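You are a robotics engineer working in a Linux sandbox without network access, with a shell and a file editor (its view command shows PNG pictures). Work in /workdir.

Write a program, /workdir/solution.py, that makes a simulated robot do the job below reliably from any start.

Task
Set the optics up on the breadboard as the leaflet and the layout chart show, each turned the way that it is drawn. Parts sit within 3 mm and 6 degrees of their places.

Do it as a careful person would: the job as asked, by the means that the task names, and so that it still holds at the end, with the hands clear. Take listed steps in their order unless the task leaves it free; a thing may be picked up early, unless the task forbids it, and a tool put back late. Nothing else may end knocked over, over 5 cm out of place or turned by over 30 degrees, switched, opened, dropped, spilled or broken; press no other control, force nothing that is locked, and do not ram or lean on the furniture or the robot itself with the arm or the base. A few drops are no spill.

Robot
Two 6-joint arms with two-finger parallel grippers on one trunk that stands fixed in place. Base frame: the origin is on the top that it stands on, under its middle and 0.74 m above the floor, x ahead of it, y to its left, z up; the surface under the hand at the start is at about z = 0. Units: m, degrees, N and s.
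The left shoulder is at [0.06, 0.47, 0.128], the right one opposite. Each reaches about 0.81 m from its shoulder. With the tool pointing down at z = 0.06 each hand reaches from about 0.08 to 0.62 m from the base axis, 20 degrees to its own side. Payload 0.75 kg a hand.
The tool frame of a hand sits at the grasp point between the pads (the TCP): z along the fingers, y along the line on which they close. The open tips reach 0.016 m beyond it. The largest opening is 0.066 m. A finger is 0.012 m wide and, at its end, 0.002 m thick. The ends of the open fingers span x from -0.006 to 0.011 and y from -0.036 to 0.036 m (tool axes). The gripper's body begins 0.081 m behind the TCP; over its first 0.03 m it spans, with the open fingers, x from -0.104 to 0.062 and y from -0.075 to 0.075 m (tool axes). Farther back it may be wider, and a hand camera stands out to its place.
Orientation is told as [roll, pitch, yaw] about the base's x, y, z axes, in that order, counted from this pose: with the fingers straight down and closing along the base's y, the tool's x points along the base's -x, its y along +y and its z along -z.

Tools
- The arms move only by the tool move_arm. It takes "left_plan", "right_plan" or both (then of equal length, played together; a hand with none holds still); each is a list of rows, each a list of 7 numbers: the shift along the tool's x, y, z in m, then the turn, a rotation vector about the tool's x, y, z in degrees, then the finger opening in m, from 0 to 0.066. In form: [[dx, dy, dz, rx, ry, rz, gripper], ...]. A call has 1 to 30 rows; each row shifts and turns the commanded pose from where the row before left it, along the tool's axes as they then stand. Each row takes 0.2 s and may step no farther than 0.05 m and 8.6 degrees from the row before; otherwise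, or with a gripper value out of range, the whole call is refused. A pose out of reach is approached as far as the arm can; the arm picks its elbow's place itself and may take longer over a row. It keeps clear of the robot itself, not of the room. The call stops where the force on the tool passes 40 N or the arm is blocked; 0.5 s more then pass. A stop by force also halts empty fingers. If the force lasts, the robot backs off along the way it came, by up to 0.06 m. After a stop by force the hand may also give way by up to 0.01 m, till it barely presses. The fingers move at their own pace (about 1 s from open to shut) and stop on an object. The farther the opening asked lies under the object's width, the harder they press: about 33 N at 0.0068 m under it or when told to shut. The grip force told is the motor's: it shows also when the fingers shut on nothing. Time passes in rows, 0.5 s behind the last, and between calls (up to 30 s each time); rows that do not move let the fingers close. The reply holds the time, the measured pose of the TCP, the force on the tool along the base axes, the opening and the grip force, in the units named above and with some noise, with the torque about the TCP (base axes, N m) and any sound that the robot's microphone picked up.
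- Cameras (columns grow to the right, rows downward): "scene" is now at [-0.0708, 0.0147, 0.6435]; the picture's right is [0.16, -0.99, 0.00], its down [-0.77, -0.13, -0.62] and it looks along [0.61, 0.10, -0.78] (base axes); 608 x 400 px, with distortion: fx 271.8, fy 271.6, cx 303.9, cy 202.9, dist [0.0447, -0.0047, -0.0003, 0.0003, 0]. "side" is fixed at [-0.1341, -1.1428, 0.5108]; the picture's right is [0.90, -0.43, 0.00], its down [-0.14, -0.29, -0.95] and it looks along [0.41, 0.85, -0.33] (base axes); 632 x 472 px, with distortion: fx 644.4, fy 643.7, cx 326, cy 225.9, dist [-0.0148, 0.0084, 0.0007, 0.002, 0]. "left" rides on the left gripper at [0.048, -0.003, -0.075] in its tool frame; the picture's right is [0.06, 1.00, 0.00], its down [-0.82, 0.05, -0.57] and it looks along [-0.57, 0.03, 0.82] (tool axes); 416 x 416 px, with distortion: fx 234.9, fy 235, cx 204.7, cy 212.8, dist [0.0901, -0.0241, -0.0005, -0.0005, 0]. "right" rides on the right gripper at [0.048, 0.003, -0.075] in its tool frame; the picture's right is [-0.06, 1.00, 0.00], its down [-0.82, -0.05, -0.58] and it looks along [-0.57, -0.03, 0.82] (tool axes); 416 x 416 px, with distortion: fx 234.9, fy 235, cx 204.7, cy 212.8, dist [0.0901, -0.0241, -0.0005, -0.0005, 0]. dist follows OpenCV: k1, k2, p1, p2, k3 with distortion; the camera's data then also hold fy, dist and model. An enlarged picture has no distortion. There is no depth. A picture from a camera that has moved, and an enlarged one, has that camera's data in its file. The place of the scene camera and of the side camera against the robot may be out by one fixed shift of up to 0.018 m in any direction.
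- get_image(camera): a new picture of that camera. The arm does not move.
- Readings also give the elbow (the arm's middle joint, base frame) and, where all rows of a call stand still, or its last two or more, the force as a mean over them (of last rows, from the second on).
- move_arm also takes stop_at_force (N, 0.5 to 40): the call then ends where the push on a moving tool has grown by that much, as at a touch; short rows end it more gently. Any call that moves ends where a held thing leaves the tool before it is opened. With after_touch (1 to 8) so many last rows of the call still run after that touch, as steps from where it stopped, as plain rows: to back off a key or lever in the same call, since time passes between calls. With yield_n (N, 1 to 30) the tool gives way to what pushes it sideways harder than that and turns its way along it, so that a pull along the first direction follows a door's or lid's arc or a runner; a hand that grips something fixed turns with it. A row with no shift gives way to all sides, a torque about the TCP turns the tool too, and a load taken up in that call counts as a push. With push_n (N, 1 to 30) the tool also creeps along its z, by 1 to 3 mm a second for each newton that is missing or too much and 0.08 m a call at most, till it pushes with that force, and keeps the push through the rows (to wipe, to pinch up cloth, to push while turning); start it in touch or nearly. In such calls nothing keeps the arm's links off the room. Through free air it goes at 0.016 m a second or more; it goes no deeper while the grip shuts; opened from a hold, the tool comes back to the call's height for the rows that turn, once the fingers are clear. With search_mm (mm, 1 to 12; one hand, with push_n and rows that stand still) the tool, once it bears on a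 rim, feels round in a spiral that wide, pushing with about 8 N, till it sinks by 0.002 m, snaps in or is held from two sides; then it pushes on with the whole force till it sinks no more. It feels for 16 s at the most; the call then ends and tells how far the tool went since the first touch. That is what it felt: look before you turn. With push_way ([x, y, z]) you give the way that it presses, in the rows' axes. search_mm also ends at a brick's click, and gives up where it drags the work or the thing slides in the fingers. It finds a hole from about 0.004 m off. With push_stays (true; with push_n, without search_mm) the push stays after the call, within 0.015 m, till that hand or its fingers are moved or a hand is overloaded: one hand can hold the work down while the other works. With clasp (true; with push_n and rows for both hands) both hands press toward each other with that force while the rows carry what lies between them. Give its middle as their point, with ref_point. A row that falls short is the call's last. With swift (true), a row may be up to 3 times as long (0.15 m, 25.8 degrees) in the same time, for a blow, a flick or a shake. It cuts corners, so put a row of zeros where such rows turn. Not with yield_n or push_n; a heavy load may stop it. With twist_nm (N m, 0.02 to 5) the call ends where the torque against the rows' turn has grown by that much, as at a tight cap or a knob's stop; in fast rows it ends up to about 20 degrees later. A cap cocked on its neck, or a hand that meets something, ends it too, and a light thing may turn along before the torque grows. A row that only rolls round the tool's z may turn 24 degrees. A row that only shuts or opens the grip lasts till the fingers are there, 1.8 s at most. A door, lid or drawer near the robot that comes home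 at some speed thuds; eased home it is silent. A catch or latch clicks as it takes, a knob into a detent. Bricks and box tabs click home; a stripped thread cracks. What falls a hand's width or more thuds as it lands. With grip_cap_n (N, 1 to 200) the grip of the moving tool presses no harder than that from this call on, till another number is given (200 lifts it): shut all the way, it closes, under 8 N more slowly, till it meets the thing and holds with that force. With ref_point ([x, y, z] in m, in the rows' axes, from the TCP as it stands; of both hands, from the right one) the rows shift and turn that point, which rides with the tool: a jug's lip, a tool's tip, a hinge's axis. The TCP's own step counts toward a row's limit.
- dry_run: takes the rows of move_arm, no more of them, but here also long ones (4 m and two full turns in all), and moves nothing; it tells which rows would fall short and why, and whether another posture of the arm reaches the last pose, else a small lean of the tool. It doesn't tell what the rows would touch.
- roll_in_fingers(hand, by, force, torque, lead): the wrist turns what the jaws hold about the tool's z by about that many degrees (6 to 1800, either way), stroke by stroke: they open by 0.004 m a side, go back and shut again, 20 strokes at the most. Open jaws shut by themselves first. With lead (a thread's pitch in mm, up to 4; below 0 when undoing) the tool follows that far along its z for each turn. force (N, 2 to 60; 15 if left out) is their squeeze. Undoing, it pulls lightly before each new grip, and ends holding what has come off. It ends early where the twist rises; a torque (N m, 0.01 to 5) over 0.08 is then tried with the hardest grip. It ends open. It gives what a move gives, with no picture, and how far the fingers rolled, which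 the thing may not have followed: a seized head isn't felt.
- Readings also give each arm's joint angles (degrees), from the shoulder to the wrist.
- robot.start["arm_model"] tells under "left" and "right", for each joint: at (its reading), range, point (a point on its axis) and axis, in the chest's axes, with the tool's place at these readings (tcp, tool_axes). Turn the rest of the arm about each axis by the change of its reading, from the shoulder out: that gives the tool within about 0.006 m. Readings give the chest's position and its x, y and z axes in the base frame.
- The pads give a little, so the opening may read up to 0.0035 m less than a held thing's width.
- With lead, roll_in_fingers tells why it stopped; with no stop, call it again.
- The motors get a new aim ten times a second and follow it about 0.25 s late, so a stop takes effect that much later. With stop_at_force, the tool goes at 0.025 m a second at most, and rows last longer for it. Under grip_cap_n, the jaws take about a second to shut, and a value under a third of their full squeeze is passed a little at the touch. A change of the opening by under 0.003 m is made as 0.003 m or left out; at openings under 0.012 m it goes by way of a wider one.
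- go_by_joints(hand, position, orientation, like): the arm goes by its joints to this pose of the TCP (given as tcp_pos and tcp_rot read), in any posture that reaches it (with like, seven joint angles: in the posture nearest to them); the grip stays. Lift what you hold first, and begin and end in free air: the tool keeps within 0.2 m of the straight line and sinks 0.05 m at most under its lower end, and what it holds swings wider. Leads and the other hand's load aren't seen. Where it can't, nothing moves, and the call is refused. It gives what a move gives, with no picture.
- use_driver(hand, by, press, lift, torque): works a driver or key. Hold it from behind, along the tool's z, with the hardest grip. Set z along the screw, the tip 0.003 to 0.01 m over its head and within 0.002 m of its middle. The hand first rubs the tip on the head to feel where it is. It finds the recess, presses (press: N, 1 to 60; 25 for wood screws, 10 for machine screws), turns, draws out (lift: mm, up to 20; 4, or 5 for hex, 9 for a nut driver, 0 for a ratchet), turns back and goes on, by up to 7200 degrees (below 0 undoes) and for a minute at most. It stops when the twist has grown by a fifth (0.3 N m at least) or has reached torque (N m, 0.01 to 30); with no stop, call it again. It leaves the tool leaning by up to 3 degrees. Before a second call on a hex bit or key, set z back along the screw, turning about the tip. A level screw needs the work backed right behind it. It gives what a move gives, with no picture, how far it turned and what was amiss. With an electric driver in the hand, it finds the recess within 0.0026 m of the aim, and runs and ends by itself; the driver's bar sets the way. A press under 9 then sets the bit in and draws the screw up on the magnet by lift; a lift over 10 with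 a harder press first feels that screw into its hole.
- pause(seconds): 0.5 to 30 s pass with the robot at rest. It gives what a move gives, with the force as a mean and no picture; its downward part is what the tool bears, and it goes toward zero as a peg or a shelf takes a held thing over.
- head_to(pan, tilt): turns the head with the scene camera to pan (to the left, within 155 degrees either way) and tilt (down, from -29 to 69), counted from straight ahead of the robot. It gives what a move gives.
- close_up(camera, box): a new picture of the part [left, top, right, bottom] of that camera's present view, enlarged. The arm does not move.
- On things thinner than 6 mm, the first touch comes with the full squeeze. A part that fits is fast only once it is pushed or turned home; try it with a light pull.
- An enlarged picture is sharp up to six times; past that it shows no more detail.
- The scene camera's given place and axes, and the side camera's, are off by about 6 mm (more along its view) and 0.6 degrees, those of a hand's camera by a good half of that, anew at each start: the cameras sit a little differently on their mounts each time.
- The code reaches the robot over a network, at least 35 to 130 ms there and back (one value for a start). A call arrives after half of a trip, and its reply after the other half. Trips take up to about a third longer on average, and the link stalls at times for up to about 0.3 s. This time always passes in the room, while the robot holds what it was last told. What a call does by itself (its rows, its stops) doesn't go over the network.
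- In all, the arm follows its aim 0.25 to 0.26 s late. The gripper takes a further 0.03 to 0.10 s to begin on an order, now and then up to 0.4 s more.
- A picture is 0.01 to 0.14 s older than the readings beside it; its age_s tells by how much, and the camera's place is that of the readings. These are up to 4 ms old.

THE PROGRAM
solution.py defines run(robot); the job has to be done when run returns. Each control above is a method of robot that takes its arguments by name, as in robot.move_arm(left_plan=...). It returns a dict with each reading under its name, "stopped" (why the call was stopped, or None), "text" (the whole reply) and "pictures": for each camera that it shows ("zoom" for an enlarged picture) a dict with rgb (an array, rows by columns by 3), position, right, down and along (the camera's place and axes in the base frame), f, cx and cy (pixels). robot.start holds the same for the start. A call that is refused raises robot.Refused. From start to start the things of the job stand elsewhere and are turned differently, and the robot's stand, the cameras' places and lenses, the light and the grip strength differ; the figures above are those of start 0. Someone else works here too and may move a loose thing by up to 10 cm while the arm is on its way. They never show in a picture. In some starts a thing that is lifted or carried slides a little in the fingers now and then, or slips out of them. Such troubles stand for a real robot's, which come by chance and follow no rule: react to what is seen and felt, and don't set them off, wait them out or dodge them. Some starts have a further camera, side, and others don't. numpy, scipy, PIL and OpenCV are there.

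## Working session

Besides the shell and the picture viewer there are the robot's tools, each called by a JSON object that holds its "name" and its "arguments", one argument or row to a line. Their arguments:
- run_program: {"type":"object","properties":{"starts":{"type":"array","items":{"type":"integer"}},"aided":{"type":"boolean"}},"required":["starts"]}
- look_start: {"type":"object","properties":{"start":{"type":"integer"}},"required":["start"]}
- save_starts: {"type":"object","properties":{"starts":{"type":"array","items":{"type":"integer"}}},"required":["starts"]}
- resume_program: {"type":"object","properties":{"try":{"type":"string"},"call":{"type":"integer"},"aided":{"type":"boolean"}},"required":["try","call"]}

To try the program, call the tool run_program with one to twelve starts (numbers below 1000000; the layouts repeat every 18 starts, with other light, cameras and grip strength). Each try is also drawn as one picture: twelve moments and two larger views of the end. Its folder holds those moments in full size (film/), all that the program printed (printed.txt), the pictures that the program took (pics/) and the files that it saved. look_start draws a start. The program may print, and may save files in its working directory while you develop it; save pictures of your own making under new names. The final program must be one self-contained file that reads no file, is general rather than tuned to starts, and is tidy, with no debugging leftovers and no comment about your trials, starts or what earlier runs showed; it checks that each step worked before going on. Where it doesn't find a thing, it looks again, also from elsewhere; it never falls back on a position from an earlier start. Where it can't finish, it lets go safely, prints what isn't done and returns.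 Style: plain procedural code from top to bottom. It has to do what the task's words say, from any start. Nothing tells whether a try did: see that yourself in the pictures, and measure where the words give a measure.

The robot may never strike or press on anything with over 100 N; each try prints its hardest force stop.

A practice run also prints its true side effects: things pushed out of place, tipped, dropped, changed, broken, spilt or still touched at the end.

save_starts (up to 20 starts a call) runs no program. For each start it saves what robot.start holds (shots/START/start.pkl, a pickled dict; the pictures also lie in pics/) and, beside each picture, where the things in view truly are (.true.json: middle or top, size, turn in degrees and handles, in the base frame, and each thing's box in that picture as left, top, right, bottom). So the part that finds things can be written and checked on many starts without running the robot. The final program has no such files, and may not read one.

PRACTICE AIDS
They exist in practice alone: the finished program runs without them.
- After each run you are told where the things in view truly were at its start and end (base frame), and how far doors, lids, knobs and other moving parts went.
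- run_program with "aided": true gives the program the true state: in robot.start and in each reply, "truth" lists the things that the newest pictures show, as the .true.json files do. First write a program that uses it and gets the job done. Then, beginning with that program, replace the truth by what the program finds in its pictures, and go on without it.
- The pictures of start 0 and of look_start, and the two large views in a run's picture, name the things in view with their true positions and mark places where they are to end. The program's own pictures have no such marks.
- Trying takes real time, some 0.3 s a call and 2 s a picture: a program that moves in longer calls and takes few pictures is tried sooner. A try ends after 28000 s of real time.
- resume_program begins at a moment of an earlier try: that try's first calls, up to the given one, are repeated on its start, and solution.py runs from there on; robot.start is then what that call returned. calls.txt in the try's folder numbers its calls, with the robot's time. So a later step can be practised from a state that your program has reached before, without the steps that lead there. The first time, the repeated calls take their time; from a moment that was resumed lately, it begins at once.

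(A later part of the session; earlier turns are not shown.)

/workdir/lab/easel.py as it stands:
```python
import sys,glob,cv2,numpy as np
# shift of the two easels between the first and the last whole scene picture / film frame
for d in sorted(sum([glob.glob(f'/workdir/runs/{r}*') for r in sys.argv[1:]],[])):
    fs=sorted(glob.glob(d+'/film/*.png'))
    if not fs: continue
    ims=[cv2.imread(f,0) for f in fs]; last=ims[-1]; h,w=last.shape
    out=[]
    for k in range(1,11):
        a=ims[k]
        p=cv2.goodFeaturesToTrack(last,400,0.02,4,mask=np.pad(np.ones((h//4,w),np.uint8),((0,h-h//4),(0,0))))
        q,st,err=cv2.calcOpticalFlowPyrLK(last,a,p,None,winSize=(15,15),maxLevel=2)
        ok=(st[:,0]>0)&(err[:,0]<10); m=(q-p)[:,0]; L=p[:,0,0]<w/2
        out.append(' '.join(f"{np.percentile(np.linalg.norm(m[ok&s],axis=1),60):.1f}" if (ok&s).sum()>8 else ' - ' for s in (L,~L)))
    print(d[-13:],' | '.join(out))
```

```bash
cd /workdir; cmp solution.py lab/solution_v6.py && echo same; ls runs/061_start538 runs/061_start538/film; ls runs/061_start538/pics | tail -40; cat runs/061_start538/printed.txt; cat lab/pm.py; cd lab; export OMP_NUM_THREADS=1 OPENBLAS_NUM_THREADS=1; python easel.py 061
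```

```text
same
runs/061_start538:
calls.txt
film
film.png
pics
printed.txt
solution.py

runs/061_start538/film:
00_0s.png
01_32s.png
02_83s.png
03_130s.png
04_227s.png
05_323s.png
06_503s.png
07_702s.png
08_872s.png
09_1085s.png
10_1338s.png
11_1556s.png
948_zoom.json
948_zoom.png
951_zoom.json
951_zoom.png
952_zoom.json
952_zoom.png
953_zoom.json
953_zoom.png
954_zoom.json
954_zoom.png
955_zoom.json
955_zoom.png
956_zoom.json
956_zoom.png
959_zoom.json
959_zoom.png
963_zoom.json
963_zoom.png
970_zoom.json
970_zoom.png
974_zoom.json
974_zoom.png
975_zoom.json
975_zoom.png
984_zoom.json
984_zoom.png
987_zoom.json
987_zoom.png
988_zoom.json
988_zoom.png
989_zoom.json
989_zoom.png
990_zoom.json
990_zoom.png
991_zoom.json
991_zoom.png
994_zoom.json
994_zoom.png
998_zoom.json
998_zoom.png
Setback: the fingers missed the photodiode.
Setback: the mirror is not where it was.
All parts are set up as the chart shows.
import sys,glob,cv2,numpy as np
# pm.py rundir cols size call...  (montage of the program's own pictures)
d,cols,size=sys.argv[1],int(sys.argv[2]),int(sys.argv[3]);imgs=[]
for n in sys.argv[4:]:
    for f in glob.glob(f'/workdir/runs/{d}/pics/{int(n):03d}_*.png'):
        J=cv2.imread(f);h,w=J.shape[:2];s=size/max(h,w);i=np.zeros((size,size,3),'u1');r=cv2.resize(J,None,fx=s,fy=s,interpolation=cv2.INTER_AREA)[:size,:size];i[:r.shape[0],:r.shape[1]]=r
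        cv2.putText(i,n,(3,14),0,.5,(0,255,255),1);imgs.append(i)
imgs+=[0*imgs[0]]*(-len(imgs)%cols)
cv2.imwrite('/tmp/m.png',np.vstack([np.hstack(imgs[i:i+cols]) for i in range(0,len(imgs),cols)]))
/061_start534 0.2 0.2 | 0.2 0.3 | 0.1 0.3 | 0.2 0.2 | 0.1 0.2 | 0.1 0.2 | 0.1 0.2 | 0.1 0.3 | 0.2 0.3 | 0.1 0.3
/061_start535 0.1 0.2 | 0.2 0.2 | 0.1 0.2 | 0.1 0.2 | 0.1 0.2 | 0.1 0.2 | 0.1 0.2 | 0.1 0.2 | 0.1 0.2 | 0.1 0.2
/061_start536 0.2 0.3 | 0.2 0.3 | 0.2 0.3 | 0.2 0.2 | 0.2 0.2 | 0.2 0.2 | 0.2 0.2 | 0.2 0.2 | 0.2 0.2 | 0.2 0.3
/061_start537 0.1 0.3 | 0.2 0.3 | 0.1 0.3 | 0.1 0.3 | 0.1 0.3 | 0.2 0.3 | 0.2 0.3 | 0.1 0.3 | 0.1 0.3 | 0.2 0.3
/061_start538 0.4 0.3 | 0.5 0.3 | 0.4 0.3 | 0.4 0.3 | 0.4 0.2 | 0.4 0.3 | 0.4 0.2 | 0.4 0.2 | 0.3 0.3 | 0.1 0.3
/061_start539 0.5 0.3 | 0.2 6.7 | 0.2 0.4 | 0.2 0.3 | 0.2 0.3 | 0.2 0.3 | 0.2 0.3 | 0.2 0.4 | 0.2 0.3 | 0.2 0.3
```

View /workdir/runs/061_start538/film.png

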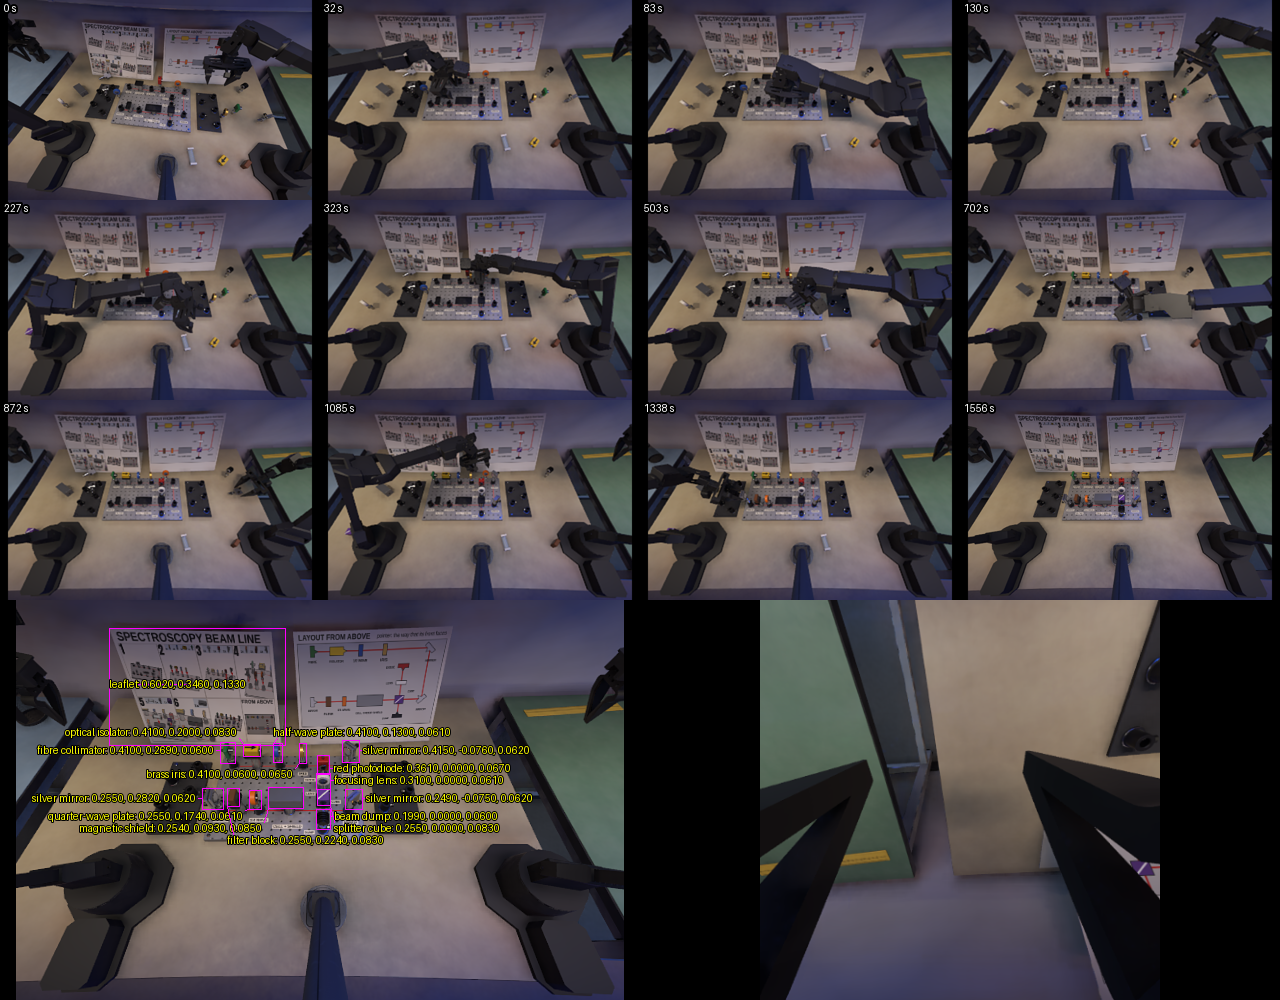

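```bash
cd /workdir/lab; export OMP_NUM_THREADS=1 OPENBLAS_NUM_THREADS=1; cat easel.py; ls ../runs/061_start538/pics | grep png | sed 's/_.*//' | sort -n | tail -75 | tr '\n' ' '; N=$(ls ../runs/061_start538/pics | grep png | sed 's/_.*//' | sort -n | tail -72 | tr '\n' ' '); python pm.py 061_start538 9 200 $N
```

```text
import sys,glob,cv2,numpy as np
# shift of the two easels between the first and the last whole scene picture / film frame
for d in sorted(sum([glob.glob(f'/workdir/runs/{r}*') for r in sys.argv[1:]],[])):
    fs=sorted(glob.glob(d+'/film/*.png'))
    if not fs: continue
    ims=[cv2.imread(f,0) for f in fs]; last=ims[-1]; h,w=last.shape
    out=[]
    for k in range(1,11):
        a=ims[k]
        p=cv2.goodFeaturesToTrack(last,400,0.02,4,mask=np.pad(np.ones((h//4,w),np.uint8),((0,h-h//4),(0,0))))
        q,st,err=cv2.calcOpticalFlowPyrLK(last,a,p,None,winSize=(15,15),maxLevel=2)
        ok=(st[:,0]>0)&(err[:,0]<10); m=(q-p)[:,0]; L=p[:,0,0]<w/2
        out.append(' '.join(f"{np.percentile(np.linalg.norm(m[ok&s],axis=1),60):.1f}" if (ok&s).sum()>8 else ' - ' for s in (L,~L)))
    print(d[-13:],' | '.join(out))
994 998 1004 1007 1008 1012 1013 1021 1027 1030 1031 1032 1033 1034 1035 1038 1042 1049 1052 1053 1056 1057 1064 1070 1073 1074 1075 1076 1077 1078 1082 1086 1093 1097 1098 1101 1102 1112 1118 1121 1122 1123 1124 1125 1126 1129 1133 1141 1146 1147 1150 1151 1158 1164 1167 1168 1169 1170 1171 1172 1175 1179 1189 1192 1193 1197 1198 1204 1210 1213 1214 1215 1216 1217 1218 
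```

View /tmp/m.png

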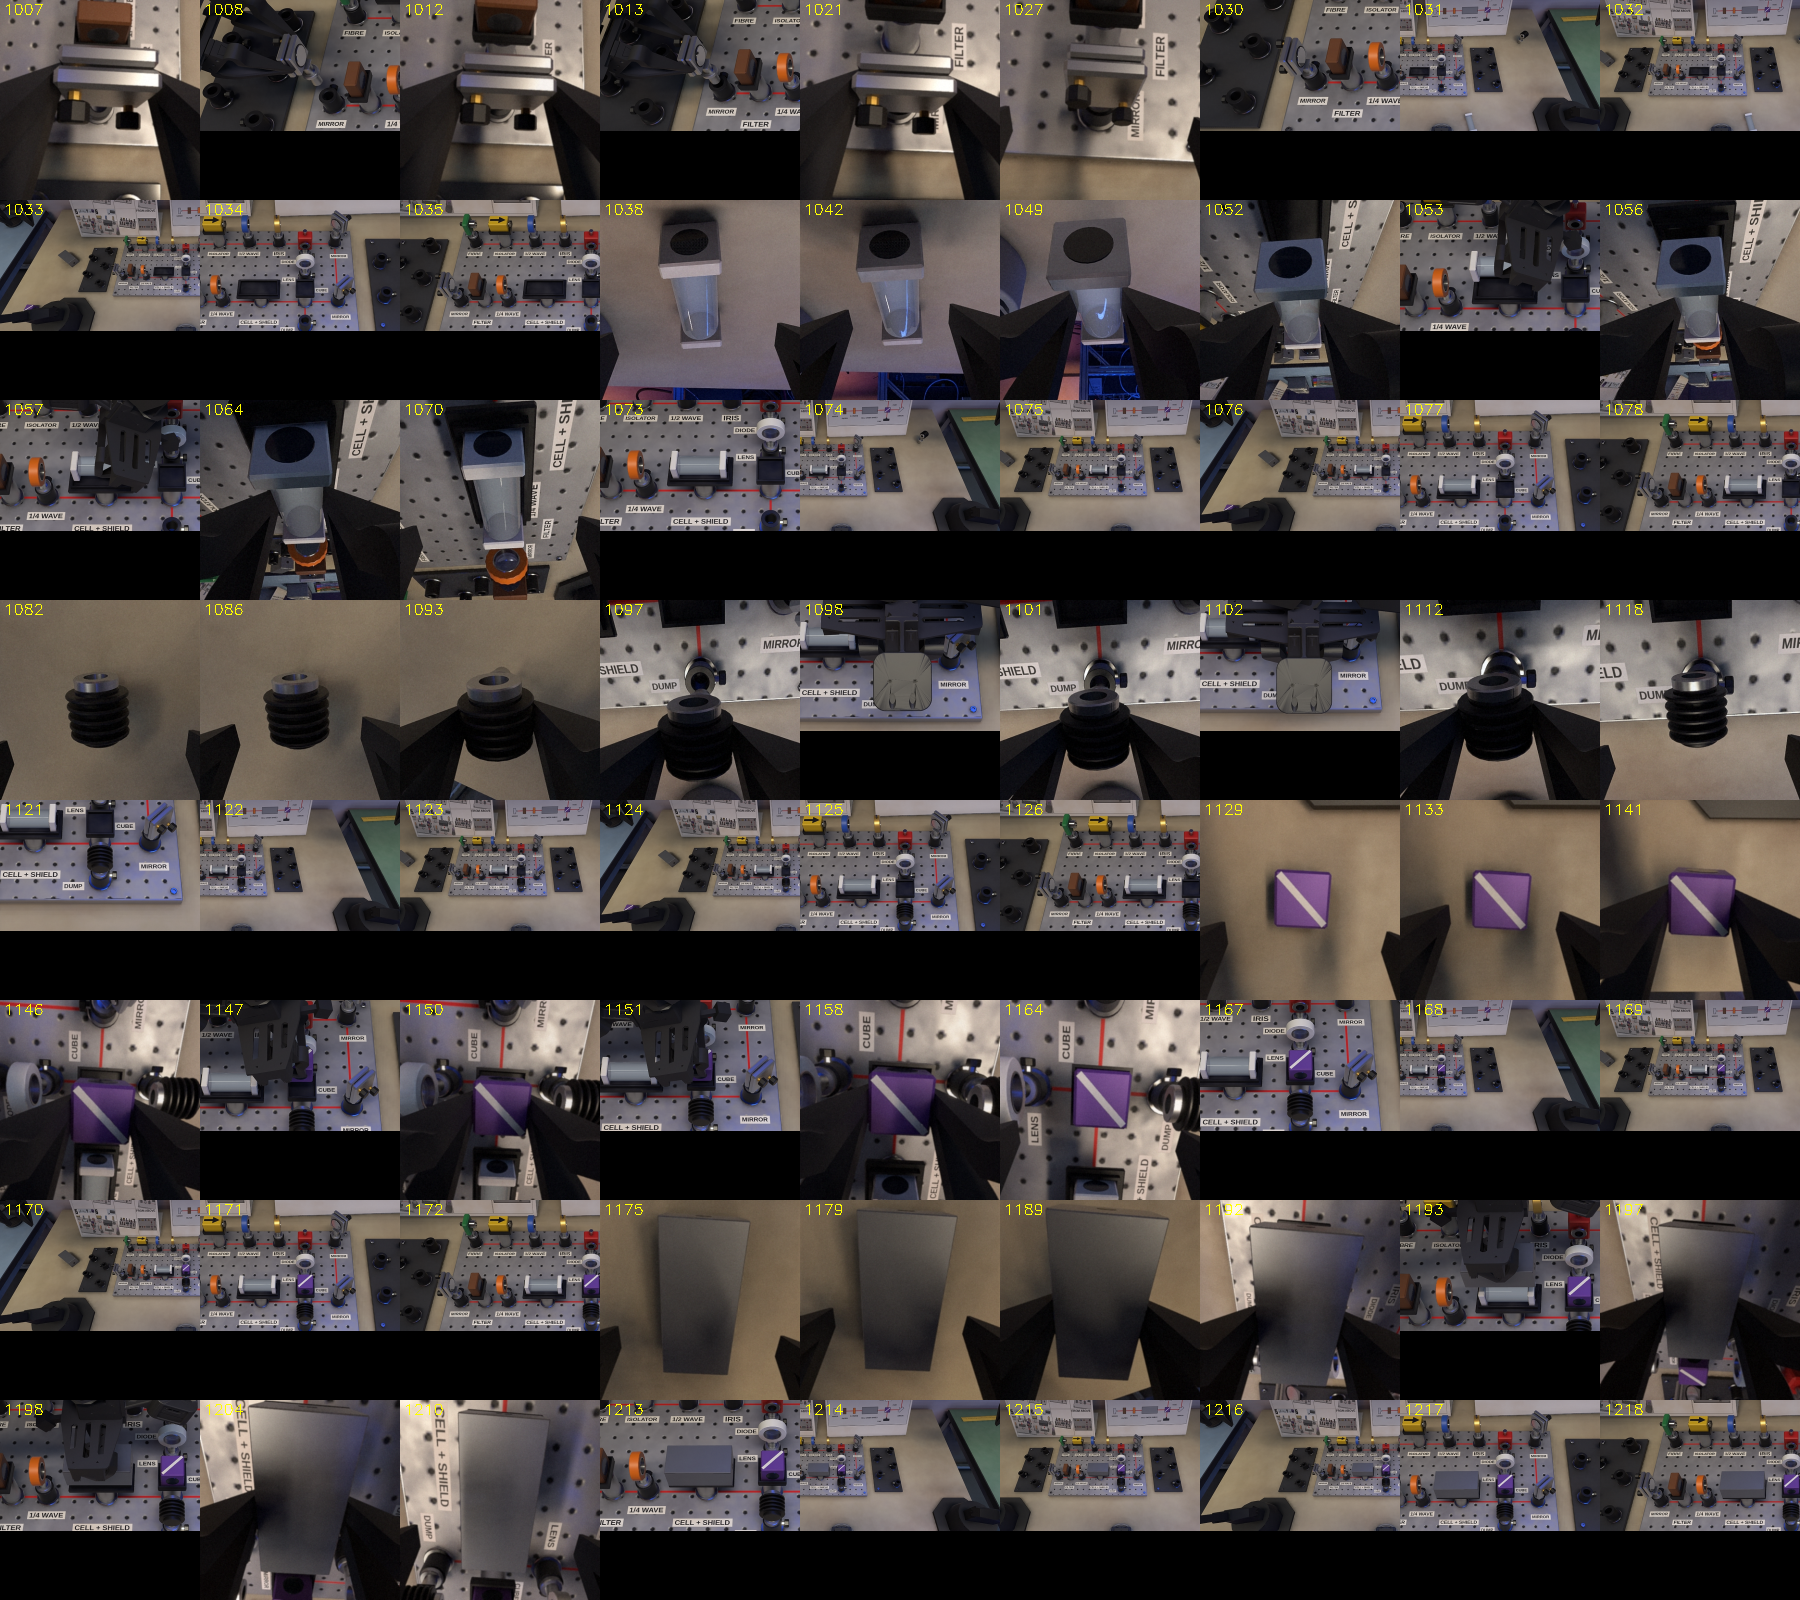

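```bash
cd /workdir; python - <<'E'
import cv2,glob,numpy as np
fs=sorted(glob.glob('runs/061_start539/film/*.png'))
cv2.imwrite('/tmp/e.png',np.hstack([cv2.imread(fs[k]) for k in (1,2,11)]))
E
for k in "slipped out" "does not go in" "fingers missed" "has moved" "is not where"; do echo "== $k"; grep -c "$k" runs/059_*/printed.txt runs/06[01]_*/printed.txt | grep -v ':0' | sed 's/.*start//; s/\/printed.txt//' | tr '\n' ' '; echo; done; grep -n -B8 "has moved" solution.py | head -50; for d in runs/059_* runs/06[01]_*; do cmp $d/solution.py solution.py; done
```

```text
== slipped out
524:3 528:1 530:1 531:1 536:3 539:1 
== does not go in
530:1 533:1 535:1 
== fingers missed
538:1 
== has moved
527:2 528:3 
== is not where
523:1 524:1 525:1 528:1 529:1 531:1 537:1 538:1 539:1 
2253-    """Brings the open fingers round the part, with a look at it before each stretch. Returns the tool's target."""
2254-    expected, hover = part['T'], part['T'] @ grasp @ shift(z=-STAND_BACK)
2255-    if guarded(arm, hover, WIDEST, width) != arm['opening']:
2256-        set_fingers(rig, arm, guarded(arm, hover, WIDEST, width))
2257-    travel(rig, arm, joints_for(arm, hover), part['T'] @ grasp)
2258-    for back, sideways, upward in ((0.03, 0.0025, 0.005), (0, 0.0013, 0.002)):
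2259-        look_again(rig, arm, part)
2260-        if mismatch(part['kind'], expected, part['T']) > 0.007:
2261:            raise Mishap(f"the {part['kind']} has moved")
```

View /tmp/e.png

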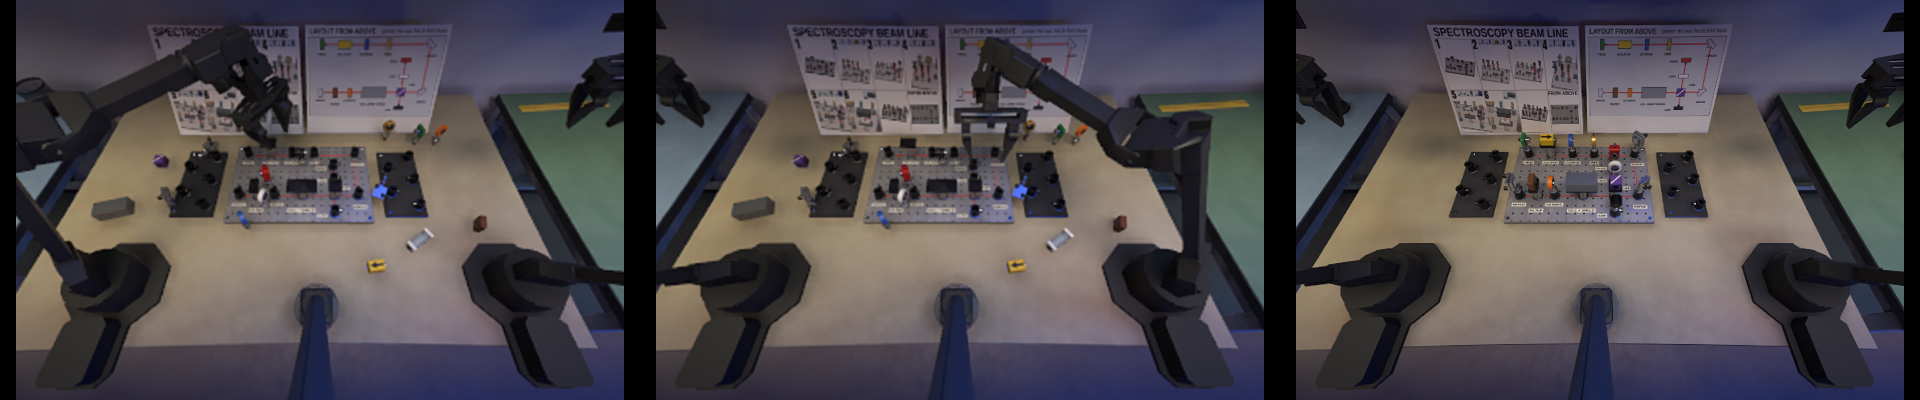

